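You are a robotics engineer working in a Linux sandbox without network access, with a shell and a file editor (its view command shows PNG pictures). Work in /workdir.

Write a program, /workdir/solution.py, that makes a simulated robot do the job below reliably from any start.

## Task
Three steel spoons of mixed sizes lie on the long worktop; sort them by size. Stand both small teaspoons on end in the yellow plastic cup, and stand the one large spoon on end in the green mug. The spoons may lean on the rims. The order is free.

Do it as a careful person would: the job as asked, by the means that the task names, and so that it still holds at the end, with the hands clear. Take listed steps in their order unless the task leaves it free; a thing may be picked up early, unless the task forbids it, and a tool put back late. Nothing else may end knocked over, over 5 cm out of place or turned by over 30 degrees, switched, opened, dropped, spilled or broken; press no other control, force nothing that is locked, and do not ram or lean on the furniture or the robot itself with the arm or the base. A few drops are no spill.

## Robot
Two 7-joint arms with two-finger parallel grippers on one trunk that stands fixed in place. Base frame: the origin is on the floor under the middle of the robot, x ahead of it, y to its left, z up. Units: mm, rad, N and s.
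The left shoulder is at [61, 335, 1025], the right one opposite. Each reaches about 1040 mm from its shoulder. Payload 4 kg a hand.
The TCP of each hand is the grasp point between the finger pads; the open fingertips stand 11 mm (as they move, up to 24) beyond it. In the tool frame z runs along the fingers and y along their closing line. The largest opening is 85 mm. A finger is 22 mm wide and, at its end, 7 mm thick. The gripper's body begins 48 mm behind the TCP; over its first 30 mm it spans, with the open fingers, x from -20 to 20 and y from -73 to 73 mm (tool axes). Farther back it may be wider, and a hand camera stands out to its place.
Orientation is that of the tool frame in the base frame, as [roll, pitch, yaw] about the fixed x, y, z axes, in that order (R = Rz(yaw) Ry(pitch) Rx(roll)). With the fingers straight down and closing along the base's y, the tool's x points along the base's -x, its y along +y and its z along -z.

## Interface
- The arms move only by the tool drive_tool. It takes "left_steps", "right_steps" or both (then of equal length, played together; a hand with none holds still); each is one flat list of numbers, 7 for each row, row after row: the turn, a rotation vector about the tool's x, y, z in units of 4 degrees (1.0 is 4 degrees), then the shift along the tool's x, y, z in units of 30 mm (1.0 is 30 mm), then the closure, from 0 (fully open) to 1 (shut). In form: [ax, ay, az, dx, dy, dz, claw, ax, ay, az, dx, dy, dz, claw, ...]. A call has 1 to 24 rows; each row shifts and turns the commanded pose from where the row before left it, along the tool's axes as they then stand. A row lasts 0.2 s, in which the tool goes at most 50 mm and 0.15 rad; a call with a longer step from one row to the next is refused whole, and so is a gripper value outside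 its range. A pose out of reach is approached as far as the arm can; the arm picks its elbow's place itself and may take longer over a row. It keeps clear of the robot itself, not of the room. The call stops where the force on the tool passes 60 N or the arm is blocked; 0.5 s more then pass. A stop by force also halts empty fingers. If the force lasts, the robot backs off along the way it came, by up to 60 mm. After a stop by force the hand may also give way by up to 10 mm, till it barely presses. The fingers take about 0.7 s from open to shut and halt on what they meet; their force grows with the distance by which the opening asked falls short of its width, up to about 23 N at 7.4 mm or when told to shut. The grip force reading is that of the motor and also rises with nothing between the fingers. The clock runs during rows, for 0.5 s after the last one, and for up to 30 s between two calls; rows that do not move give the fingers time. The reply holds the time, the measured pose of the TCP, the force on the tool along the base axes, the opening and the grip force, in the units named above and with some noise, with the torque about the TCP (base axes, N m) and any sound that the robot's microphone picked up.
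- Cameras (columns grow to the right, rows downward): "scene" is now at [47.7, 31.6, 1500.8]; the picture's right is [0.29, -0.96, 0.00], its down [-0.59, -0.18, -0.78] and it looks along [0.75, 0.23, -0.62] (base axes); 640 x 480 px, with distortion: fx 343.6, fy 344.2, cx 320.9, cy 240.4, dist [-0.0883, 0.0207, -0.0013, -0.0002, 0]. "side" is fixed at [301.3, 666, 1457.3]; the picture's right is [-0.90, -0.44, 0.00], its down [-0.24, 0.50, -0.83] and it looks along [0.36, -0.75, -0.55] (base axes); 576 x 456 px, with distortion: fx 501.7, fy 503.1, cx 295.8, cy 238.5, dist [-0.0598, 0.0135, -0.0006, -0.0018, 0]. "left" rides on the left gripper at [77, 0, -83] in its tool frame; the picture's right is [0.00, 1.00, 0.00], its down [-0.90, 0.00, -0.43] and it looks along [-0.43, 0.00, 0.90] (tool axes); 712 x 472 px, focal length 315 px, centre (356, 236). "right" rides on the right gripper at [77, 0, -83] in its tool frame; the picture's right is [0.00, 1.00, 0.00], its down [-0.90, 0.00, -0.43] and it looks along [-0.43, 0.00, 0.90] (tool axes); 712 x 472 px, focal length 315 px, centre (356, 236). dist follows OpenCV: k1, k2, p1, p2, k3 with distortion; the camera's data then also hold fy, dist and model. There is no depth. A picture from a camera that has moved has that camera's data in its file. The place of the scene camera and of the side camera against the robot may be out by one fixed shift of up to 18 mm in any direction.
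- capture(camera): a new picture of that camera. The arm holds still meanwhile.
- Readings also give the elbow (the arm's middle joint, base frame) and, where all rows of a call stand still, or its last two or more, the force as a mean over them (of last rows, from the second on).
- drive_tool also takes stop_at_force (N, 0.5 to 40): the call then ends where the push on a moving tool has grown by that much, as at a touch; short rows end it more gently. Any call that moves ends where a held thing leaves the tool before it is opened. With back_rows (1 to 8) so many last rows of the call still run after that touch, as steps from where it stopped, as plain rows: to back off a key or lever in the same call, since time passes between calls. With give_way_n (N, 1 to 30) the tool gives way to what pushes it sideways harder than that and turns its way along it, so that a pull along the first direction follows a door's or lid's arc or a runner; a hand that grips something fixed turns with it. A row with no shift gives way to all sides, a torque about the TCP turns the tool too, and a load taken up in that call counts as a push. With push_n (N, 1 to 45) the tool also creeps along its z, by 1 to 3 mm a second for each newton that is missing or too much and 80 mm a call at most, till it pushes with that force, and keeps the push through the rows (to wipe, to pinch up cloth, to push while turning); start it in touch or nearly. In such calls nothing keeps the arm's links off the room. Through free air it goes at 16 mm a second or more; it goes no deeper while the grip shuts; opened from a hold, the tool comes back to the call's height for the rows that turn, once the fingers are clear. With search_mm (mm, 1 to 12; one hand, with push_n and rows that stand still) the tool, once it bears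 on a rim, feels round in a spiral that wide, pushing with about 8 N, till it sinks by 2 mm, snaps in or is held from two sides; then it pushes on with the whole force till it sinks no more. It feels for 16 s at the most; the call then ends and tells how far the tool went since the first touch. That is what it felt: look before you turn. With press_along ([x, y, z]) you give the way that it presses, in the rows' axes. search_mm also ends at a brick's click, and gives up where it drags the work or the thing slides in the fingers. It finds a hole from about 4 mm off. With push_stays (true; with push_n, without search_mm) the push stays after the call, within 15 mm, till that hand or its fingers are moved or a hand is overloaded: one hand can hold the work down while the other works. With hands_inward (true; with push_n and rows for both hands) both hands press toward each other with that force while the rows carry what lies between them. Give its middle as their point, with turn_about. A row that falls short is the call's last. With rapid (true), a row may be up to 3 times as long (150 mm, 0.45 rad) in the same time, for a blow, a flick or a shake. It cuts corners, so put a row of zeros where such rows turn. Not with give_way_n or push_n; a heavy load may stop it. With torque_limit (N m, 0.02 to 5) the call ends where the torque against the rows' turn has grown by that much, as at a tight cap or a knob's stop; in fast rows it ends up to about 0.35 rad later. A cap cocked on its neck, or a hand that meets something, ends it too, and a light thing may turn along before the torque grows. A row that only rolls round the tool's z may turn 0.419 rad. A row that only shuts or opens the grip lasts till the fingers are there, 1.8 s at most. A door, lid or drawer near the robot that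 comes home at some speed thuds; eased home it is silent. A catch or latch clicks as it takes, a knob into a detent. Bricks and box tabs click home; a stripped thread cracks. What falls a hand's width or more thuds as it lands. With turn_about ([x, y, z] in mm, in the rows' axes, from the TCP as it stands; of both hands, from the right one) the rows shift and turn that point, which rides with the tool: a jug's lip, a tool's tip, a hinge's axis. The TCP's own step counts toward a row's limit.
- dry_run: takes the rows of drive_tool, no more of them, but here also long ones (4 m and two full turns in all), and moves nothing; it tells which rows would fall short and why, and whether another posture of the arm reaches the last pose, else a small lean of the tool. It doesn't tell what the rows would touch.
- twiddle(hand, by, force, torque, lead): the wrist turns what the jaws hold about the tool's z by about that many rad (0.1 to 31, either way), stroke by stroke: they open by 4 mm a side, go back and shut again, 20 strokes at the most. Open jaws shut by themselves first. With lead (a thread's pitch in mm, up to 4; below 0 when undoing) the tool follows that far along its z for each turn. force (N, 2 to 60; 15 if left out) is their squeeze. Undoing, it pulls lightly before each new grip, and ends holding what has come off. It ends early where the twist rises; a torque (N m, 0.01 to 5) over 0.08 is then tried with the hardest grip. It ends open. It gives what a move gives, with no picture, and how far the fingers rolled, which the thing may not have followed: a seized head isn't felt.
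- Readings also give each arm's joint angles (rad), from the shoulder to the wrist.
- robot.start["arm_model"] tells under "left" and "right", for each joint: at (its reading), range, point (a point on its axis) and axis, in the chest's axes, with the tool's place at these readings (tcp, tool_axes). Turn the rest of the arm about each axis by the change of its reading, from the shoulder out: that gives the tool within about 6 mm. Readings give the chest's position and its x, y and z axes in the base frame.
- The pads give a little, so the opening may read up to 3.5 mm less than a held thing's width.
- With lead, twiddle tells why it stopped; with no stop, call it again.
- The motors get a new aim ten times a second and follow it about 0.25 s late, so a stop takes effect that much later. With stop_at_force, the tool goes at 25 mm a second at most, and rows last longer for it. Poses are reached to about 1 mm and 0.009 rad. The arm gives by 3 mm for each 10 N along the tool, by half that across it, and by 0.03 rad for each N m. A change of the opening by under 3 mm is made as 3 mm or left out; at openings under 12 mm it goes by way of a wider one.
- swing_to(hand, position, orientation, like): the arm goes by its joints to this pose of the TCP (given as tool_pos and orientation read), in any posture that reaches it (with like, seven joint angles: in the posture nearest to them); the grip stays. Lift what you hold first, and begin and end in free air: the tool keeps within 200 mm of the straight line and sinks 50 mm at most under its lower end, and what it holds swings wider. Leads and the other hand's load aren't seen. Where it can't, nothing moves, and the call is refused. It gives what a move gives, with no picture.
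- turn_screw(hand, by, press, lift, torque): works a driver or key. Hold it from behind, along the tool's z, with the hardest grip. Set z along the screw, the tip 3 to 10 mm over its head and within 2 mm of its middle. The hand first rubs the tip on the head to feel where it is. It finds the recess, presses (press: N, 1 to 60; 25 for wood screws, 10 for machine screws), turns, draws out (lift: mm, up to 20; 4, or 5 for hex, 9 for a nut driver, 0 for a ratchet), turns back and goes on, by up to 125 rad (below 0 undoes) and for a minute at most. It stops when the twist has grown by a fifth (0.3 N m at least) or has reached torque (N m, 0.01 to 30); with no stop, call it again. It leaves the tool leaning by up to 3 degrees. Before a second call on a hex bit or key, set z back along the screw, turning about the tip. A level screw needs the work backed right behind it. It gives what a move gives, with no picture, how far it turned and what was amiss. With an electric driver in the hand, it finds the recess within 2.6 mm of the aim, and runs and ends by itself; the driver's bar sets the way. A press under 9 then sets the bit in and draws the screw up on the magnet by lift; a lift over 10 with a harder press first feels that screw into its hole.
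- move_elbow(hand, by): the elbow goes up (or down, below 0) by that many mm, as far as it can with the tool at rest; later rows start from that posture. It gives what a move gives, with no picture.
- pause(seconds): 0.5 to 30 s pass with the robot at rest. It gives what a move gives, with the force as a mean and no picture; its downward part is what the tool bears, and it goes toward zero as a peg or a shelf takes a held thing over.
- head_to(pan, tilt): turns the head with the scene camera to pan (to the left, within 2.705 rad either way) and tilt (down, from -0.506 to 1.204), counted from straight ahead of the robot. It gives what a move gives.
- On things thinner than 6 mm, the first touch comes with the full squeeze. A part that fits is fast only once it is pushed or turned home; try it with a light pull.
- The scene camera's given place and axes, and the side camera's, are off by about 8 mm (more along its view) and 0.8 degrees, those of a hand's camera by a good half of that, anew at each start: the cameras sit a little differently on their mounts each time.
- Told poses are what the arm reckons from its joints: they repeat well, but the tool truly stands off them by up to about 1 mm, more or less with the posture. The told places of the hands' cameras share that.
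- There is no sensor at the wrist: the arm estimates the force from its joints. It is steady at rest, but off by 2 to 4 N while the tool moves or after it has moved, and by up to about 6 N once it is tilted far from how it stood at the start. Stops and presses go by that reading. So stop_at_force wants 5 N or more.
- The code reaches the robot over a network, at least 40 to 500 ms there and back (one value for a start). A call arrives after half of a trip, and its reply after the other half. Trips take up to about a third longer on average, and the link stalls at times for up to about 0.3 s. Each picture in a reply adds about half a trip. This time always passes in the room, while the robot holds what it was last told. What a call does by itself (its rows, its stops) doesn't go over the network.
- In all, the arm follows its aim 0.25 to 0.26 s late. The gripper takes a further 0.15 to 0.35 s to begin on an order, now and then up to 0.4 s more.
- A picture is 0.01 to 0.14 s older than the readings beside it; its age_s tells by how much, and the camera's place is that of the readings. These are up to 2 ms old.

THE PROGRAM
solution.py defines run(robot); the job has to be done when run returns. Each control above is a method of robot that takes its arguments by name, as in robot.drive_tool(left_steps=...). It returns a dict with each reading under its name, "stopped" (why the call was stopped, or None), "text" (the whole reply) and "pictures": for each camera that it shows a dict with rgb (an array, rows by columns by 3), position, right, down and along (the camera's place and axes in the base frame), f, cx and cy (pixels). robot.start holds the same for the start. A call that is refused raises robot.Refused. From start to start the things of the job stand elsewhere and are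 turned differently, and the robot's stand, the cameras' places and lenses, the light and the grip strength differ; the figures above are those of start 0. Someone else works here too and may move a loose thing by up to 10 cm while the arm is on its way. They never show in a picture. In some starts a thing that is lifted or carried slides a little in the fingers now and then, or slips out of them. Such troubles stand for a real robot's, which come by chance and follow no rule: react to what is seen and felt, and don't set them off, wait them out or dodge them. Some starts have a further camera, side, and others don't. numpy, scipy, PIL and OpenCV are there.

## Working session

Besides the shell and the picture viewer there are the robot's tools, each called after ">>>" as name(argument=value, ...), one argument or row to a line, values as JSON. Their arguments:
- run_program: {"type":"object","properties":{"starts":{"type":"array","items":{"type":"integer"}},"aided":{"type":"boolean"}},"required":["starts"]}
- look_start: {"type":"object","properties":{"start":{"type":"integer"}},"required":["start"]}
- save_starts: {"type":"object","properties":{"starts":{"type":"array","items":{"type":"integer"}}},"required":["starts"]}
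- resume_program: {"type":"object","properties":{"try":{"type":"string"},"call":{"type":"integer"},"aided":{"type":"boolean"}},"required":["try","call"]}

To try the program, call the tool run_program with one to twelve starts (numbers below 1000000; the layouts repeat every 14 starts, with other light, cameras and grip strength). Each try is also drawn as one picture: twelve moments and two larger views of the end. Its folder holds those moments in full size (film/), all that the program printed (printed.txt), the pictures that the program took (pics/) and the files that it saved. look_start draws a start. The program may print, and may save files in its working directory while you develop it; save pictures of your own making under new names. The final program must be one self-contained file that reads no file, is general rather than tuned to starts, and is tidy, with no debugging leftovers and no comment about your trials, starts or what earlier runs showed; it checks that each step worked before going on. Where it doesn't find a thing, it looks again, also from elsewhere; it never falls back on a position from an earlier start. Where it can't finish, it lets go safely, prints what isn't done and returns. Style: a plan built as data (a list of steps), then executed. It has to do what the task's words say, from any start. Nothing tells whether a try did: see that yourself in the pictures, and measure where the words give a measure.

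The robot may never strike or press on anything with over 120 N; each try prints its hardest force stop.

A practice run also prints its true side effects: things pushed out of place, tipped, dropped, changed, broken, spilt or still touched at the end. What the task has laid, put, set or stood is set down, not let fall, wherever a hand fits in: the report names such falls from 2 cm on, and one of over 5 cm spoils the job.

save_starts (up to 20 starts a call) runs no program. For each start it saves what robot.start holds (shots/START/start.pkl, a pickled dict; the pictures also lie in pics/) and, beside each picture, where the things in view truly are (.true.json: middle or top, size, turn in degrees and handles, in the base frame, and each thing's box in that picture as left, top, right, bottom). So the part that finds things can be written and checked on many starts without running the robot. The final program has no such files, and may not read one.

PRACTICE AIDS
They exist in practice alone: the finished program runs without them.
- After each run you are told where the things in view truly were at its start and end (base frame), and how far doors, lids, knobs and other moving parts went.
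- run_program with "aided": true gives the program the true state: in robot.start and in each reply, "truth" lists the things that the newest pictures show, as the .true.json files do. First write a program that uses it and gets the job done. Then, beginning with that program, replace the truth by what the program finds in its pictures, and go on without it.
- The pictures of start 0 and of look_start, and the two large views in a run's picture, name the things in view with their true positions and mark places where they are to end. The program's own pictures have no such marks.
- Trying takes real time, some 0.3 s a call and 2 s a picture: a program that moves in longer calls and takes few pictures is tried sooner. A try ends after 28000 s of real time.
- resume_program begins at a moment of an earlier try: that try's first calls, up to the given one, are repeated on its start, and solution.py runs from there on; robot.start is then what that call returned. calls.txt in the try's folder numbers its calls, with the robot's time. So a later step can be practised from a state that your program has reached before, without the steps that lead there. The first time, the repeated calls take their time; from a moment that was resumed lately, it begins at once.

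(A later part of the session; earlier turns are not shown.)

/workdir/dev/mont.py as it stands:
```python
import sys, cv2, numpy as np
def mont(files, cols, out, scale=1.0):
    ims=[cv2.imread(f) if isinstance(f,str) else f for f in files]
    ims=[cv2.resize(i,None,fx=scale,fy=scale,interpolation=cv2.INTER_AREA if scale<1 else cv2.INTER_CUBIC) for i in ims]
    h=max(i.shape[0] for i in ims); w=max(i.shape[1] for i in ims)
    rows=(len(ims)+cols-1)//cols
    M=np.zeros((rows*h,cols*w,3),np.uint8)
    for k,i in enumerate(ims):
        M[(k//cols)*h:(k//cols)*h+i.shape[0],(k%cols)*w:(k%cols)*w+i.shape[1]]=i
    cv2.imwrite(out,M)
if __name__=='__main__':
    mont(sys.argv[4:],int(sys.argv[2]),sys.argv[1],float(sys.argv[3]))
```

```bash
cd /workdir && sed -n 960,1485p solution.py
```

```text
        self.arms, self.worktop, self.vessels, self.lying = arms, worktop, vessels, lying
        self.barred = []

    def room(self, points, *ignored):
        """Each point's distance from the nearest vessel or lying spoon, but for those ignored."""
        return np.min([thing.gap(points) for thing in (*self.vessels.values(), *self.lying)
                       if not any(thing is other for other in ignored)], axis=0)

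    def gaps(self, arm, poses, target=None, held=None, entering=None, shut=False):
        """At each pose, how near the hand and a spoon in it come to anything but the target."""
        balls = apply_all(poses, SHUT_HAND if shut else HAND_BALLS[:, :3])
        radii, body = HAND_BALLS[:, 3], np.s_[:, FINGER_BALLS:]
        other_hand = apply(station(OTHER[arm.hand], *PARKING), HAND_BALLS[FINGER_BALLS - 2:, :3])
        gaps = [(balls[..., 2] - self.worktop.height - radii)[body],
                (self.worktop.gap(balls) - radii)[body], self.room(balls, target, entering) - radii]
        gaps += [np.linalg.norm(balls - ball, axis=-1) - radii - 70 for ball in other_hand]
        if entering:
            gaps.append((entering.gap(balls, bare=True) - radii)[body])
        if held:
            gaps.append(self.room(apply_all(poses, held.hull), target, entering))
        return np.min([gap.min(axis=1) for gap in gaps], axis=0)

    def open_way(self, arm, poses, spare=0.0, least=LEAST_GAP, **context):
        return arm.reaches(poses, spare).all() and self.gaps(arm, poses, **context).min() > least

    def skimming(self, grip, turn):
        """The tool turned like that, the spoon's middle in its place and just off the worktop."""
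        held = grip.held
        lowest = apply(turn, np.r_[held.hull, FINGER_CORNERS])[:, 2].min()
        clearance = 10 + 10 * abs((turn @ held.pose)[2, 0])
        x, y, _ = grip.spoon.at(0.5) - apply(turn, held.at(0.5))
        return shifted(turn, (x, y, self.worktop.height + clearance - lowest))

    def exposure(self, grip, poses):
        """How bad a slip would be at each pose, by where the spoon would land and topple to."""
        worktop, length = self.worktop, grip.spoon.length
        end, tip = np.moveaxis(apply_all(poses, grip.held.at(np.array([0.0, 1.0]))), -2, 0)
        height = np.maximum((end + tip)[..., 2] / 2 - worktop.height, 20)
        scatter, back = 10 + 0.35 * height, (end - tip) * [1, 1, 0]
        back /= np.linalg.norm(back, axis=-1, keepdims=True) + 1e-9
        along = 0.3 * (height[..., None] - 20) + length * np.array([0, 0.2, 0.4, 0.7, 1])
        landed = tip[..., None, :] + along[..., None] * back[..., None, :]
        landed[..., 2] = worktop.height
        middle = landed[..., 2, :]
        far = np.min([np.linalg.norm(middle - arm.shoulder, axis=-1) for arm in self.arms.values()], axis=0)
        return (1 + height / 60 + 3 * ramp((far - 780) / 140)
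                + 12 * ramp(1 - worktop.depth(middle) / (45 + 2 * scatter)) ** 2
                + 12 * ramp(1 - worktop.depth(tip) / (45 + scatter)) ** 2
                + 10 * ramp(1 - worktop.clearing(landed) / (25 + scatter[..., None])).mean(axis=-1)
                + 3 * ramp(1 - self.room(landed, grip.spoon).min(axis=-1) / (20 + scatter / 2)))

    def risk(self, grip, poses):
        """The cost of passing each pose; no more of the spoon may come near things than lies so now."""
        hulls = apply_all([grip.pose, *poses], grip.held.hull)
        room = np.minimum(self.room(hulls, grip.spoon), self.worktop.gap(hulls))
        tight, gaps = (room < LEAST_GAP).sum(axis=1), self.gaps(grip.arm, poses, grip.spoon, shut=grip.shut)
        nearness = 6 * ramp(1 - np.minimum(gaps, room[1:].min(axis=1)) / 30) + 3 * tight[1:]
        return np.where((gaps > LEAST_GAP) & (tight[1:] <= tight[0]),
                        self.exposure(grip, poses) + nearness, np.inf)

    def workable(self, grip, target, spare=0.0):
        failed = any(arm is grip.arm and distance(pose, grip.pose) < 10
                     and np.linalg.norm(turn_between(pose, grip.pose)) < 0.06 for arm, pose in self.barred)
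        return (not failed and self.open_way(grip.arm, grip.approach(), spare, target=target, shut=grip.shut)
                and grip.arm.posture(grip.approach()[0]) is not None)

    def entries(self, arm, held, least=LEAST_GAP):
        """Azimuths at which a held spoon can be stood, with the poses over the rim and standing."""
        vessel = self.vessels[held.kind]
        x, y, _ = vessel.foot - arm.shoulder
        azimuths = np.arctan2(y, x) + rad([0, 15, -15, 30, -30, 45, -45, 60, -60])
        for azimuth in sorted(azimuths, key=vessel.handle_in_the_way):
            for lean in rad([14, 6]):
                poses = vessel.entry(held, azimuth, lean)
                if self.open_way(arm, poses, least=least, entering=vessel):
                    yield azimuth, *poses
                    break

    def stand_grips(self, spoon, target=None, tilts=(20, 15, 26, 10, 32), spare=0.0):
        """Grips from which a spoon can be stood in its vessel, the best first."""
        shares = (1, 0.5, 0.1) if spoon.pitch > rad(30) else (1,)
        for share, tilt in itertools.product(shares, rad(tilts)):
            hold = hold_on(spoon, share * STAND_GRIP[spoon.kind], tilt)
            for arm in sorted(self.arms.values(), key=lambda arm: arm.stretch(spoon.pose @ hold)):
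                grip = Grip(arm, spoon, hold)
                if self.workable(grip, target or spoon, spare) and any(self.entries(arm, grip.held)):
                    yield grip

    def stand_ways(self, grip):
        """Ways to the vessel: low while the spoon is turned upright, then up and over the rim."""
        held, vessel = grip.held, self.vessels[grip.spoon.kind]
        entries = list(self.entries(grip.arm, held))[:5]
        for long_way, (azimuth, over, _) in itertools.product((False, True), entries):
            turns = [self.skimming(grip, turn)
                     for turn in (grip.pose, *glide(grip.pose, over, np.inf, long_way=long_way))]
            if len(turns) > 45:
                continue
            routes = Routes(self, grip, turns, vessel.foot)
            ends, tops = routes.poses[-1], self.beside(vessel, over, routes.poses[-1])
            extra = np.full(routes.total.shape, np.inf)
            extra[-1] = 5 * routes.risk[-1] + self.leg(grip, ends, tops) + self.leg(grip, tops, over)
            for low in routes.best(extra, 150):
                top = self.beside(vessel, over, low[-1])
                if all(self.open_way(grip.arm, leg, target=grip.spoon, held=held, entering=entering)
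                       for leg, entering in ((glide(low[-1], top), None), (glide(top, over), vessel))):
                    yield Way(low, [top, over], azimuth)
                    break

    @staticmethod
    def beside(vessel, over, starts):
        """Where the tool, coming from each start, has risen high enough to cross the rim."""
        offset = (starts - over)[..., :2, 3]
        share = ramp((vessel.top_radius + 40) / np.linalg.norm(offset, axis=-1, keepdims=True))
        tops = np.broadcast_to(over, starts.shape).copy()
        tops[..., :2, 3] += offset * share
        return tops

    def leg(self, grip, starts, ends):
        """The exposure along straight moves that do not turn."""
        rows = 1 + np.linalg.norm((ends - starts)[..., :3, 3], axis=-1) / CARRY_STEP
        return rows * np.mean([self.exposure(grip, starts + (ends - starts) * part)
                               for part in (0.2, 0.5, 0.8)], axis=0)

    def shift_grips(self, spoon, target=None):
        """Grips by the middle of the handle, for a spoon that has to be laid anew first."""
        leans = sorted(itertools.product(range(-45, 46, 9), (0, 8, -8, 16, -16)),
                       key=lambda lean: abs(lean[0]) + 3 * abs(lean[1]))
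        for tilt, roll in rad(leans):
            hold = hold_on(spoon, SHIFT_GRIP + 0.1 * (tilt < 0), tilt, roll)
            for arm in self.arms.values():
                if self.workable(Grip(arm, spoon, hold), target or spoon, spare=6):
                    yield Grip(arm, spoon, hold)

    def shift_ways(self, grip):
        """Low ways to a place where the spoon lies level, and right for being stood in its vessel."""
        spoon, yaws = grip.spoon, rad(np.arange(-160, 161, 8))
        levelling = turn_between(spoon.pose, spoon.flat(0).pose)
        poses = [rigid(turn=UP * yaw) @ spoon.pose @ rigid(turn=levelling * ramp(abs(yaw) / rad(80)))
                 for yaw in yaws]
        turns = [self.skimming(grip, pose @ grip.hold) for pose in poses]
        routes = Routes(self, grip, turns, self.nearer(spoon), first=len(yaws) // 2)
        for way in self.free_places(grip, routes, [hold_on(spoon, STAND_GRIP[spoon.kind], rad(20))]):
            if any(self.stand_grips(way.laid, spoon, tilts=(20,), spare=20)):
                yield way

    def drag_grips(self, spoon):
        """A fingertip on its bowl or handle, for a spoon that the fingers cannot get round."""
        fractions, azimuths, tilts = (0.84, 0.5, 0.15), rad(range(0, 360, 10)), rad(range(6, 67, 10))
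        options = list(itertools.product(fractions, azimuths, tilts))
        ranked = []
        for arm in self.arms.values():
            grips = [Grip(arm, spoon, touch_on(spoon, *option), shut=True) for option in options]
            gaps = self.gaps(arm, [grip.pose for grip in grips], spoon, shut=True)
            ranked += zip(np.dot(options, (-15, 0, 8)) - np.minimum(gaps, 25), grips)
        for _, grip in sorted(ranked, key=lambda pair: pair[0]):
            if self.workable(grip, spoon, spare=6):
                yield grip

    def drag_ways(self, grip):
        """Ways along the worktop to a place where the spoon can be taken from above."""
        routes = Routes(self, grip, [grip.pose], self.nearer(grip.spoon), levels=[0])
        holds = [hold_on(grip.spoon, SHIFT_GRIP, tilt) for tilt in rad([0, 18, -18])]
        for way in self.free_places(grip, routes, holds):
            if any(self.shift_grips(way.laid, grip.spoon)):
                yield way

    def nearer(self, spoon):
        """The place in front of a spoon that lies a hand's length behind the worktop's edge."""
        return spoon.at(0.5) - heading(0) * (self.worktop.depth(spoon.at(0.5)) - 180)

    def free_places(self, grip, routes, next_holds):
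        """The routes that leave the spoon clear of everything, and in reach for one of these holds."""
        spoon, places = grip.spoon, routes.poses @ grip.held.pose
        places[..., 2, 3] = self.worktop.height
        hulls = apply_all(places, spoon.shape(HULL))
        in_reach = [arm.reaches(places @ hold, 25) for arm in self.arms.values() for hold in next_holds]
        level = places[..., 2, 2] > 0.9999
        clear = np.minimum(self.worktop.margin(hulls) - 25, self.room(hulls, spoon) - 30).min(axis=-1) > 0
        suits = level & clear & np.any(in_reach, axis=0) & grip.arm.reaches(places @ grip.hold, 10)
        suits[..., 1:] = False
        for low in routes.best(np.where(suits, 12 * routes.risk, np.inf), 300):
            laid = spoon.placed(low[-1] @ grip.held.pose).flat(self.worktop.height)
            if len(low) > 2 and self.workable(replace(grip, spoon=laid), spoon):
                yield Way(low, laid=laid)

    def handling(self, kind):
        """The most direct method that works for a spoon of this kind: its name, grip and ways."""
        methods = {"stand": (self.stand_grips, self.stand_ways, 3),
                   "shift": (self.shift_grips, self.shift_ways, 8),
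                   "drag": (self.drag_grips, self.drag_ways, 40)}
        for method, (grips, ways, tries) in methods.items():
            for spoon in (spoon for spoon in self.lying if spoon.kind == kind):
                for grip in itertools.islice(grips(spoon), tries):
                    if any(ways(grip)):
                        return method, grip, ways
        return None, None, None


# ---------------------------------------------------------------- the job

COUNT = {"teaspoon": 2, "large spoon": 1}
WORK_AREA = (500, -800), (1100, 800)
TRAVEL_HEIGHT = 250.0
FIRM_SQUEEZE, DRAG_FORCE = 12.0, 10.0
ATTEMPTS = 10

PLAN = [
    ("survey",),
    ("stand", "teaspoon", 1), ("stand", "teaspoon", 2), ("stand", "large spoon", 1),
    # A check of the worktop; whatever still lies there gets a second turn.
    ("survey",),
    ("stand", "large spoon", 1), ("stand", "teaspoon", 1), ("stand", "teaspoon", 2),
]
ERRANDS = {
    "stand": [("watch",), ("approach",), ("aim", 70), ("choose_way",), ("aim", 18), ("pinch",),
              ("check_hold",), ("carry",), ("hover",), ("align",), ("lower",), ("release",), ("confirm",)],
    "shift": [("approach",), ("aim", 70), ("choose_way",), ("aim", 18), ("pinch",),
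              ("carry",), ("lay",), ("aim", 70), ("rise",)],
    "drag": [("approach",), ("aim", 120), ("choose_way",), ("aim", 50), ("drag",),
             ("rise",), ("look_round",)],
}


def execute(actor, steps):
    for name, *arguments in steps:
        getattr(actor, name)(*arguments)


class Errand:
    """The steps that take one spoon to its vessel, or to a better place on the worktop."""

    def __init__(self, job, grip, ways):
        self.job, self.planner, self.grip, self.ways, self.arm = job, job.planner, grip, ways, grip.arm
        self.watcher, self.vessel = job.arms[OTHER[grip.arm.hand]], job.vessels[grip.spoon.kind]
        self.backdrop = self.way = self.held = self.pinched_width = self.lost_at = None
        self.trail = []

    def look(self):
        return self.arm.look().read(self.job.worktop, self.job.vessels.values())

    def find_vessel(self):
        """The idle hand looks whether the vessel was moved; returns its view, and how far."""
        view, before = self.watcher.look(), self.vessel.foot
        self.vessel.locate([view], self.job.worktop.height, least_share=0.55)
        return view, np.linalg.norm(self.vessel.foot - before)

    def watch(self):
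        """Picture the vessel beforehand, to tell later what has come to it."""
        self.backdrop, _ = self.find_vessel()

    def approach(self):
        self.arm.travel(self.grip.approach()[0])
        self.arm.grip(0 if self.grip.shut else PICK_OPENING)

    def aim(self, height):
        """Go over the spoon and look whether it lies as expected."""
        self.arm.move(self.grip.raised(height))
        seen = fit_spoon([self.look()], self.grip.spoon, (7, 5, 0, 0, 0, 0.07))
        if seen.score < EXPECTED_SPOON:
            self.job.doubted.append(self.grip.spoon.hull)
            raise Trouble("the spoon is not where it was")
        if seen.score > SURE_SPOON:
            self.grip.spoon.pose = seen.pose

    def choose_way(self):
        for way in itertools.islice(self.ways(self.grip), 10):
            if self.arm.can_follow(through([self.grip.pose, *way.low, *way.high])):
                self.way = way
                return
        raise Trouble("the arm cannot move the spoon from this grip")

    def pinch(self):
        self.arm.move(self.grip.raised(5), step=5)
        if self.arm.feel(shifted(self.grip.pose, -3 * UP), 1.0, 6) > 6:
            raise Trouble("a finger met something above the worktop")
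        self.arm.grip(0)
        if self.arm.squeeze < FIRM_SQUEEZE:
            self.arm.grip(PICK_OPENING)
            self.arm.move(shifted(self.arm.pose, 2 * UP))
            self.arm.grip(0)
        if not self.arm.holding:
            raise Trouble("the fingers closed on nothing")
        self.held = self.grip.spoon.placed(np.linalg.inv(self.arm.pose) @ self.grip.spoon.pose)
        self.held.pose[1, 3] = self.grip.held.pose[1, 3]
        self.pinched_width, self.trail = self.arm.width, [self.arm.pose]

    def in_hand(self):
        return self.held.placed(self.arm.pose @ self.held.pose)

    def check_hold(self):
        score = fit_spoon([self.look()], self.in_hand(), (4, 2, 0, 0, 0, 0.03)).score
        if score < EXPECTED_SPOON:
            raise Trouble("the spoon is not in the fingers as planned")

    def take_along(self, poses, step):
        self.arm.follow(through([self.arm.pose, *poses], step, 0.145))
        self.trail += poses
        if not self.arm.holding:
            raise Mishap("the spoon slipped out")

    def carry(self):
        self.take_along(self.way.low[:1], 4)
        self.take_along(self.way.low[1:], CARRY_STEP)

    def entry(self, start):
        """The poses over the rim and standing, for the spoon and the vessel as they are now."""
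        entries = sorted(self.planner.entries(self.arm, self.held, least=0),
                         key=lambda entry: abs(wrap(entry[0] - self.way.azimuth)))
        for azimuth, over, standing in entries:
            if self.planner.open_way(self.arm, glide(start, over), spare=-5, least=0,
                                     target=self.grip.spoon, entering=self.vessel):
                self.way.azimuth = azimuth
                return over, standing
        raise Trouble(f"the {self.vessel.name} cannot be reached")

    def hover(self):
        top, over = self.way.high
        if self.find_vessel()[1]:
            top = shifted(self.arm.pose, UP * (top - self.arm.pose)[2, 3])
            over, _ = self.entry(top)
        self.take_along([top, over], CARRY_STEP)

    def align(self):
        """See how the spoon hangs by now, and put its tip over the vessel's middle."""
        fraction = apply(np.linalg.inv(self.held.pose), PINCH_POINT)[0] / self.held.length
        for _ in range(3):
            spoon = self.in_hand()
            if self.arm.width < 0.5 * self.pinched_width:
                spoon = rolled_on_edge(self.arm.look().read(self.job.worktop), spoon, fraction)
                self.pinched_width = self.arm.width
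            view, _ = self.find_vessel()
            change = view.change(self.backdrop) * ~self.vessel.silhouette(view, self.vessel.foot, spare=3)
            spoon = hanging_spoon(view, change, spoon, fraction, self.arm.pose[:3, 1])
            self.held.pose = np.linalg.inv(self.arm.pose) @ spoon.pose
            over, _ = self.entry(self.arm.pose)
            if distance(self.arm.pose, over) < 5:
                return
            self.take_along([over], 12)

    def lower(self):
        _, standing = self.entry(self.arm.pose)
        self.take_along([shifted(standing, UP * 35)], 14)
        short = self.arm.feel(standing, 4, 7)
        if not self.arm.holding:
            raise Mishap("the spoon slipped out")
        if short > 22 or self.find_vessel()[1] > 25:
            raise Mishap(f"the spoon did not get into the {self.vessel.name}")

    def release(self):
        self.arm.grip(20)
        self.job.lying[:] = [spoon for spoon in self.job.lying if spoon is not self.grip.spoon]
        self.vessel.holds.append(self.way.azimuth)
        self.trail = []
        self.withdraw()

    def confirm(self):
        score, _ = self.vessel.new_handle(self.find_vessel()[0], self.backdrop)
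        if score < NEW_HANDLE:
            raise Mishap(f"no new spoon shows in the {self.vessel.name}")

    def lay(self):
        self.grip.spoon.pose = self.way.laid.pose
        self.arm.feel(shifted(self.grip.pose, -UP), 1.5, 6)
        self.arm.grip(PICK_OPENING)
        self.trail = []

    def drag(self):
        self.arm.move(self.grip.pose, step=10)
        self.arm.press_down([self.arm.pose] * 10, DRAG_FORCE)
        sunk = (self.arm.pose - self.way.low[0])[:3, 3]
        self.arm.press_down(through([shifted(pose, sunk) for pose in self.way.low], 15), DRAG_FORCE)
        self.grip.spoon.pose = self.way.laid.pose
        self.arm.feel(self.grip.raised(30), 10, 20)

    def rise(self):
        self.arm.move(*self.grip.approach()[2::-1])
        self.arm.park()

    def look_round(self):
        self.job.survey()

    def withdraw(self):
        """Draw the fingers straight back, then go up and to the parking pose."""
        back = self.arm.pose @ rigid((0, 0, -70))
        rise = max(self.job.worktop.height + TRAVEL_HEIGHT - back[2, 3], 0)
        inward = unit((self.arm.shoulder - back[:3, 3]) * [1, 1, 0])
        self.arm.move(back, shifted(back, (UP + 0.4 * inward) * rise), step=15)
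        self.arm.park()

    def abandon(self):
        """Lay a spoon that is still held back where it came from, and take the hand away."""
        if self.trail:
            if self.arm.holding:
                with contextlib.suppress(Trouble):
                    self.arm.move(*self.trail[:0:-1], shifted(self.trail[0], UP * 2), step=CARRY_STEP)
            self.lost_at = self.in_hand().at(1.0)
        self.arm.grip(PICK_OPENING)
        if not self.arm.parked:
            with contextlib.suppress(Trouble):
                self.withdraw()
        self.arm.park()

    def look_in_vessel(self):
        """Count a spoon that was lost over its vessel as standing, if a new handle shows there."""
        if self.backdrop and self.lost_at is not None and self.vessel.gap(self.lost_at * [1, 1, 0]) < 25:
            score, azimuth = self.vessel.new_handle(self.find_vessel()[0], self.backdrop)
            if score > NEW_HANDLE:
                self.vessel.holds.append(azimuth)


class Job:
    """What is known of the room, and the steps of the plan."""

    def __init__(self, robot):
        readings, self.mounts = dict(robot.start), {hand: np.eye(4) for hand in SIDE}
        self.arms = {hand: Arm(robot, hand, readings, self.mounts) for hand in SIDE}
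        self.vessels, self.lying, self.doubted = vessels(), [], []
        self.worktop = self.planner = self.first_views = self.first_spoons = None

    def park(self):
        for arm in self.arms.values():
            arm.park()

    def tour(self, spots):
        """Pictures from each hand in turn at these spots, and at its parking pose."""
        self.park()
        views = []
        for arm in self.arms.values():
            for pose in (station(arm.hand, *spot) for spot in (*spots, PARKING)):
                balls = apply(pose, HAND_BALLS[:, :3])
                if spots is SURVEY or min(self.worktop.gap(balls) - HAND_BALLS[:, 3]) > LEAST_GAP:
                    arm.travel(pose)
                    views.append(arm.look())
            arm.park()
        return views

    def survey(self):
        """Find the vessels and the lying spoons; what is missing is looked for again from elsewhere."""
        views = self.tour(SURVEY)
        if self.worktop is None:
            self.worktop = Worktop(views, calibrate(views, self.mounts))
            self.planner = Planner(self.arms, self.worktop, self.vessels, self.lying)
        for vessel in self.vessels.values():
            if not (vessel.locate(views, self.worktop.height)
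                    or vessel.locate(self.tour(SECOND_SURVEY), self.worktop.height, least_share=0.55)):
                raise Trouble(f"the {vessel.name} was not seen standing")
        self.vessels["large spoon"].find_handle(views)
        found = []
        for evidence in self.evidence(views):
            found = distinct(found + self.search(evidence))
            self.take_stock(found)
            if not any(self.missing(kind, SURE_SPOON) for kind in COUNT):
                break
        if self.first_views is None:
            self.first_views, self.first_spoons = views, [replace(spoon) for spoon in self.lying]

    def evidence(self, views):
        """Views to search: these, what has changed in them since the start, and further ones."""
        room = self.worktop, self.vessels.values()
        yield [view.read(*room) for view in views]
        if self.first_views:
            yield [view.read(self.worktop, (), first, self.first_spoons)
                   for view, first in zip(views, self.first_views)]
        yield [view.read(*room) for view in self.tour(SECOND_SURVEY)]

    def search(self, views):
        """The spoons in some views; one counts less among other things, or if a close look belied it."""
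        found = find_spoons(views, self.worktop, *WORK_AREA)
        if self.first_views:
            for kind, vessel in itertools.product(COUNT, self.vessels.values()):
                found += find_propped(views, kind, vessel)
        for spoon in found:
            doubts = sum(np.abs(spoon.hull - hull).max() < 15 for hull in self.doubted)
            spoon.score -= 0.1 * doubts + 0.15 * np.mean(self.worktop.clearing(spoon.hull) < 5)
        return [spoon for spoon in found if spoon.score > FAINT_SPOON]

    def take_stock(self, found):
        """Keep as many spoons as there are; one that plainly lies there is not in a vessel."""
        self.lying.clear()
        for kind, count in COUNT.items():
            holds = self.vessels[kind].holds
            spoons = [spoon for rank, spoon in enumerate(spoon for spoon in found if spoon.kind == kind)
                      if rank < (count if spoon.score > PLAIN_SPOON else count - len(holds))]
            del holds[count - len(spoons):]
            self.lying += spoons

    def missing(self, kind, least_score):
        seen = sum(spoon.kind == kind and spoon.score > least_score for spoon in self.lying)
        return seen + len(self.vessels[kind].holds) < COUNT[kind]

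    def stand(self, kind, count):
        """Work on till that many spoons of this kind stand in their vessel, or no way is left."""
        for _ in range(ATTEMPTS):
            if len(self.vessels[kind].holds) >= count:
                return
            method, grip, ways = self.planner.handling(kind)
            if method is None:
                return
            errand, pose = Errand(self, grip, ways), grip.pose
            try:
                execute(errand, ERRANDS[method])
            except Trouble as trouble:
                print(f"Trying again with a {kind}: {trouble}.")
                if not isinstance(trouble, Mishap):
                    self.planner.barred.append((grip.arm, pose))
                errand.abandon()
                self.survey()
                if self.missing(kind, FAINT_SPOON):
                    errand.look_in_vessel()

    def report(self):
        for kind, count in COUNT.items():
            vessel = self.vessels[kind]
            outcome = "Done" if len(vessel.holds) == count else "Not done"
            print(f"{outcome}: {len(vessel.holds)} of {count} {kind}(s) in the {vessel.name}.")


def run(robot):
    job = Job(robot)
    try:
        execute(job, PLAN)
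    except Trouble as trouble:
        print(f"Giving up: {trouble}.")
        with contextlib.suppress(Trouble):
            job.park()
    job.report()
```

```bash
cd /workdir && python - <<'E'
import glob
from PIL import Image
fs=sorted(glob.glob('runs/016_start2053/pics/*.png'))[-10:]
sheet=Image.new('RGB',(712*2,472*3))
for i,f in enumerate([fs[2],fs[3],fs[4],fs[7],fs[8],fs[9]]):
    sheet.paste(Image.open(f),((i%2)*712,(i//2)*472))
sheet.save('v/s2053.png')
E
```

```text
(no output)
```

View /workdir/v/s2053.png

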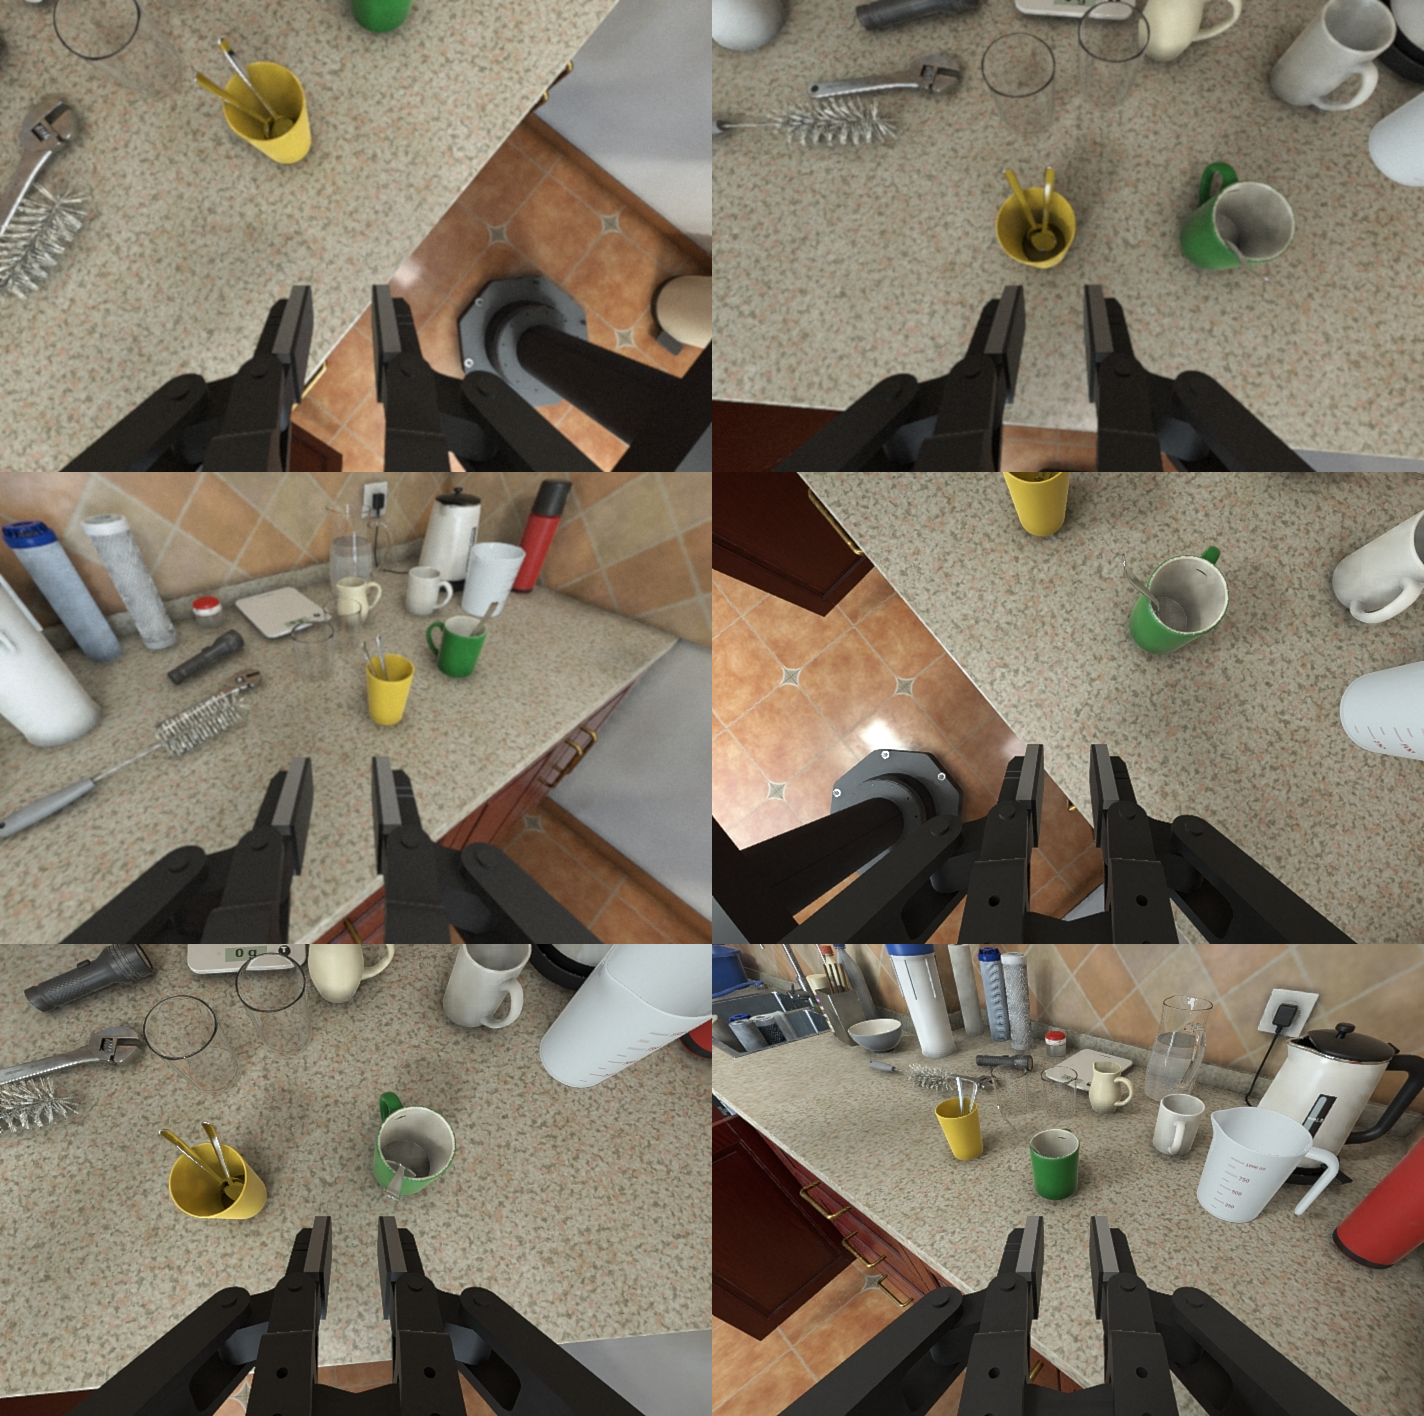

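```bash
cd /workdir && cat dev/wrap.py dev/build.sh dev/sub.py; ls -la runs/012*/log.pkl runs/014*/log.pkl; df -h /workdir | tail -1; cat dev/common.py
```

```text
INJECT = 0
_run, _print, _lines = run, print, []
def print(*a):
    _lines.append(' '.join(map(str, a)))
def run(robot):
    import pickle, sys, time, traceback, random
    np.set_printoptions(precision=1, suppress=True, linewidth=200)
    log = []
    rng = random.Random(int(np.asarray(robot.start['pictures']['scene']['rgb']).sum()))
    state = dict(left=INJECT, errand=None, at=None)
    class Spy:
        Refused = robot.Refused
        start = robot.start
        def __getattr__(self, name):
            def call(**kw):
                f = sys._getframe(1); stack = []; job = errand = None
                while f:
                    if f.f_code.co_qualname.startswith('Job.'):
                        stack.append(f.f_code.co_name); job = f.f_locals.get('self', job)
                    if f.f_code.co_qualname.startswith('Errand.'):
                        stack.append(f.f_code.co_name); errand = f.f_locals.get('self', errand)
                    f = f.f_back
                drop = False
                if INJECT and name == 'drive_tool' and 'take_along' in stack and errand.way.high and state['left']:
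                    if state['errand'] is not errand:
                        n = len(through([errand.grip.pose, *errand.way.low], 30, 0.145)) + 10
                        state.update(errand=errand, at=n - rng.randint(0, 18) if rng.random() < 0.7 else 999)
                    key = errand.arm.hand + '_steps'; rows = np.reshape(kw[key], (-1, 7))
                    if state['at'] < len(rows):
                        k = max(state['at'], 0); rows = rows[:k + 3]; rows[k:, 6] = 0.8
                        robot.drive_tool(**{key: rows.ravel().tolist()})
                        kw = {key: [0, 0, 0, 0, 0, 0, 1] * 2}; drop = True; state['left'] -= 1
                    state['at'] -= len(rows)
                r = getattr(robot, name)(**kw)
                if drop:
                    r = dict(r, stopped='the held thing left the tool (injected)')
                    print('INJECTED', stack[1], errand.in_hand().at(1.0), np.round(r[errand.arm.hand + '_tool_pos']))
                extra = {}
                if job is not None and name == 'capture':
                    held = errand and errand.held
                    extra = dict(mounts={k: v.copy() for k, v in job.mounts.items()}, height=job.worktop and job.worktop.height,
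                                 held=held and (held.kind, held.pose.copy()), lying=[(s.kind, s.pose.copy()) for s in job.lying],
                                 hand=errand and errand.arm.hand,
                                 feet={k: v.foot for k, v in job.vessels.items()}, holds={k: list(v.holds) for k, v in job.vessels.items()},
                                 poses={h: a.pose for h, a in job.arms.items()}, widths={h: a.width for h, a in job.arms.items()})
                log.append(dict(name=name, kw=kw, reply=r, stack=stack, **extra))
                return r
            return call
    try:
        _run(Spy())
    finally:
        pickle.dump(log, open('log.pkl', 'wb'))
        open('debug.txt', 'w').write('\n'.join(_lines) + '\n')
        _print(' | '.join(l[:70] for l in _lines if l.startswith(('Not done', 'Giving'))), sum(l.startswith('Trying') for l in _lines), 'retries')
#!/bin/bash
cd /workdir
if [ "$1" = final ]; then cat src/*.py | grep -v '# DEBUG$' > solution.py; else cat src/*.py dev/wrap.py | sed "s/^INJECT = 0/INJECT = ${1:-0}/" > solution.py; fi
python3 -c "import ast;ast.parse(open('solution.py').read())"
def sub(p,*pairs):
    s=open(p).read()
    for a,b in pairs:
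        assert a in s,(p,a)
        s=s.replace(a,b)
    open(p,'w').write(s)
def between(p,a,b,new):
    s=open(p).read(); i=s.index(a); j=s.index(b,i) if b else len(s)
    open(p,'w').write(s[:i]+new+s[j:])
-rw-r--r-- 1 agent agent  50960529 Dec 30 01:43 runs/012_start12/log.pkl
-rw-r--r-- 1 agent agent  47847558 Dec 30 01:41 runs/012_start2/log.pkl
-rw-r--r-- 1 agent agent  64152802 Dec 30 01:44 runs/012_start24/log.pkl
-rw-r--r-- 1 agent agent 153694105 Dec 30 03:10 runs/012_start7/log.pkl
-rw-r--r-- 1 agent agent 222977806 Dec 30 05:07 runs/014_start15/log.pkl
-rw-r--r-- 1 agent agent 138390422 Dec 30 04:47 runs/014_start17/log.pkl
-rw-r--r-- 1 agent agent 125272107 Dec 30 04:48 runs/014_start19/log.pkl
-rw-r--r-- 1 agent agent 104846266 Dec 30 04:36 runs/014_start22/log.pkl
-rw-r--r-- 1 agent agent 116207880 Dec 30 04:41 runs/014_start26/log.pkl
-rw-r--r-- 1 agent agent 130402898 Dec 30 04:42 runs/014_start27/log.pkl
/dev/vda        252G  8.7G   73G  11% /
import pickle,glob,sys,json,time
import numpy as np, cv2
sys.path.insert(0,'/workdir/dev')
from mont import mont
def load(parts='abcdefgh'):
    src=''.join(open(f).read() for f in sorted(glob.glob('/workdir/src/[%s]_*.py'%parts)))
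    import os,importlib
    os.makedirs('/tmp/sol',exist_ok=True); name=f'sol{os.getpid()}'; open(f'/tmp/sol/{name}.py','w').write(src)
    sys.path.insert(0,'/tmp/sol'); return importlib.import_module(name)
def survey(S,i):
    log=pickle.load(open(glob.glob(f'/workdir/runs/00[56]_start{i}/log.pkl')[0],'rb'))
    mounts={h:np.eye(4) for h in S.SIDE}
    views=[S.View(h,r['pictures'][h],mounts) for _,h,r,_ in log]
    truth={}
    for _,h,r,_ in log:
        for t in r['truth']: truth[tuple(t['centre'])]=t
    return views,mounts,list(truth.values())
np.set_printoptions(precision=2,suppress=True,linewidth=200)
def surveys(S,run):
    """every survey in a run: views, mounts, height, truth"""
    log=pickle.load(open(f'/workdir/runs/{run}/log.pkl','rb'))
    last=[e for e in log if e['name']=='capture'][-1]; mounts=last['mounts']; out=[]; cur=[]
    for e in log+[dict(name='capture',stack=[])]:
        if e['name']!='capture': continue
        if 'survey' in e['stack'] : cur.append(e)
        elif cur:
            truth={}
            for c in cur:
                for t in c['reply'].get('truth',[]): truth[tuple(t['centre'])]=t
            out.append(([S.View(c['kw']['camera'],c['reply']['pictures'][c['kw']['camera']],mounts) for c in cur],mounts,last['height'],list(truth.values()))); cur=[]
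    return out
```

```bash
cd /workdir && grep -n "\.grey\|\.colour\b\|\.cues\|\.read(" src/*.py | grep -v DEBUG; grep -n DEBUG src/*.py | cut -c1-170
```

```text
src/b_views.py:11:        self.grey = cv2.cvtColor(self.rgb, cv2.COLOR_RGB2GRAY).astype(np.float32)
src/b_views.py:12:        self.colour = cv2.GaussianBlur(np.log(self.rgb.astype(np.float32) + 25), (0, 0), 0.6)
src/b_views.py:19:        self.cues = None
src/b_views.py:27:        smooth = cv2.GaussianBlur(self.grey, (0, 0), 1.5)
src/b_views.py:50:            odd = oddness(self.colour, surface)
src/b_views.py:51:        self.cues = np.float32(np.dstack([edge_directions(self.colour, sight), sight, odd, surface]))
src/b_views.py:56:        before = earlier.sample(earlier.colour, self.pose[:3, 3] + 400 * self.rays(self.pixels()))
src/b_views.py:58:        return oddness((self.colour - before) / (0.15 + contrast), self.open_sight) ** 4
src/b_views.py:61:        return np.dstack(np.indices(self.grey.shape)[::-1])
src/b_views.py:120:    found = [sift.detectAndCompute(view.grey.astype(np.uint8), view.open_sight.astype(np.uint8))
src/b_views.py:175:            flat = view.sample(cv2.GaussianBlur(view.grey, (0, 0), 0.7), grid)
src/b_views.py:187:        steps = sum(np.abs(np.gradient(view.sample(view.grey, grid), axis=0))
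src/c_things.py:104:        cosine, sine, visible = np.moveaxis(view.sample(view.cues, outline)[..., :3], -1, 0)
src/c_things.py:107:            inner, outer = view.sample(view.cues, inside), view.sample(view.cues, outside)
src/c_things.py:134:    cues = sum(view.sample(cv2.GaussianBlur(view.cues, (0, 0), 0.8), grid) * view.weight(grid)[..., None]
src/c_things.py:182:        scores = sum((view.sample(view.cues[..., 3], inside) - view.sample(view.cues[..., 3], outside))
src/c_things.py:262:        mask = np.zeros(view.grey.shape, np.uint8)
src/f_job.py:43:        return self.arm.look().read(self.job.worktop, self.job.vessels.values())
src/f_job.py:138:                spoon = rolled_on_edge(self.arm.look().read(self.job.worktop), spoon, fraction)
src/f_job.py:274:        yield [view.read(*room) for view in views]
src/f_job.py:276:            yield [view.read(self.worktop, (), first, self.first_spoons)
src/f_job.py:278:        yield [view.read(*room) for view in self.tour(SECOND_SURVEY)]
src/c_things.py:227:    print("HANG", round(scores.max(), 2), round(unmoved, 2), moves[np.argmax(scores)] * [1, 57.3])  # DEBUG
src/c_things.py:295:        print("LOCATE", self.name, len(views), None if self.foot is None else (foot - self.foot), round(matched / expected, 2), self.foot is not None 
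src/d_arm.py:129:            print("SWING REFUSED")  # DEBUG
src/f_job.py:63:        print("AIM", height, round(seen.score, 2), (seen.at(0.5) - self.grip.spoon.at(0.5)).round(1))  # DEBUG
src/f_job.py:74:                print("WAY", len(way.low), np.degrees(way.azimuth).round(), way.low[-1][:3, 3].round())  # DEBUG
src/f_job.py:84:            print("WEAK", self.arm.squeeze)  # DEBUG
src/f_job.py:88:        print("PINCH", self.arm.width, self.arm.squeeze)  # DEBUG
src/f_job.py:100:        print("HOLD", round(score, 2))  # DEBUG
src/f_job.py:153:        print("LOWER", round(short, 1), self.arm.width)  # DEBUG
src/f_job.py:168:        print("CONFIRM", round(score, 2))  # DEBUG
src/f_job.py:182:        print("SUNK", sunk, self.arm.readings[self.arm.hand + "_wrist_force"])  # DEBUG
src/f_job.py:219:            print("FELL IN?", round(score, 2))  # DEBUG
src/f_job.py:264:            print("SURVEY", [(s.kind[:3] + "F" * s.face_down, *s.at(0.5)[:2].round().astype(int).tolist(), round(float(np.degrees(s.pitch))), round(float
src/f_job.py:313:            print("PLAN", kind, method, grip.arm.hand, grip.spoon.at(0.5).round(), np.degrees(np.arcsin(grip.hold[:2, 2])).round())  # DEBUG
```

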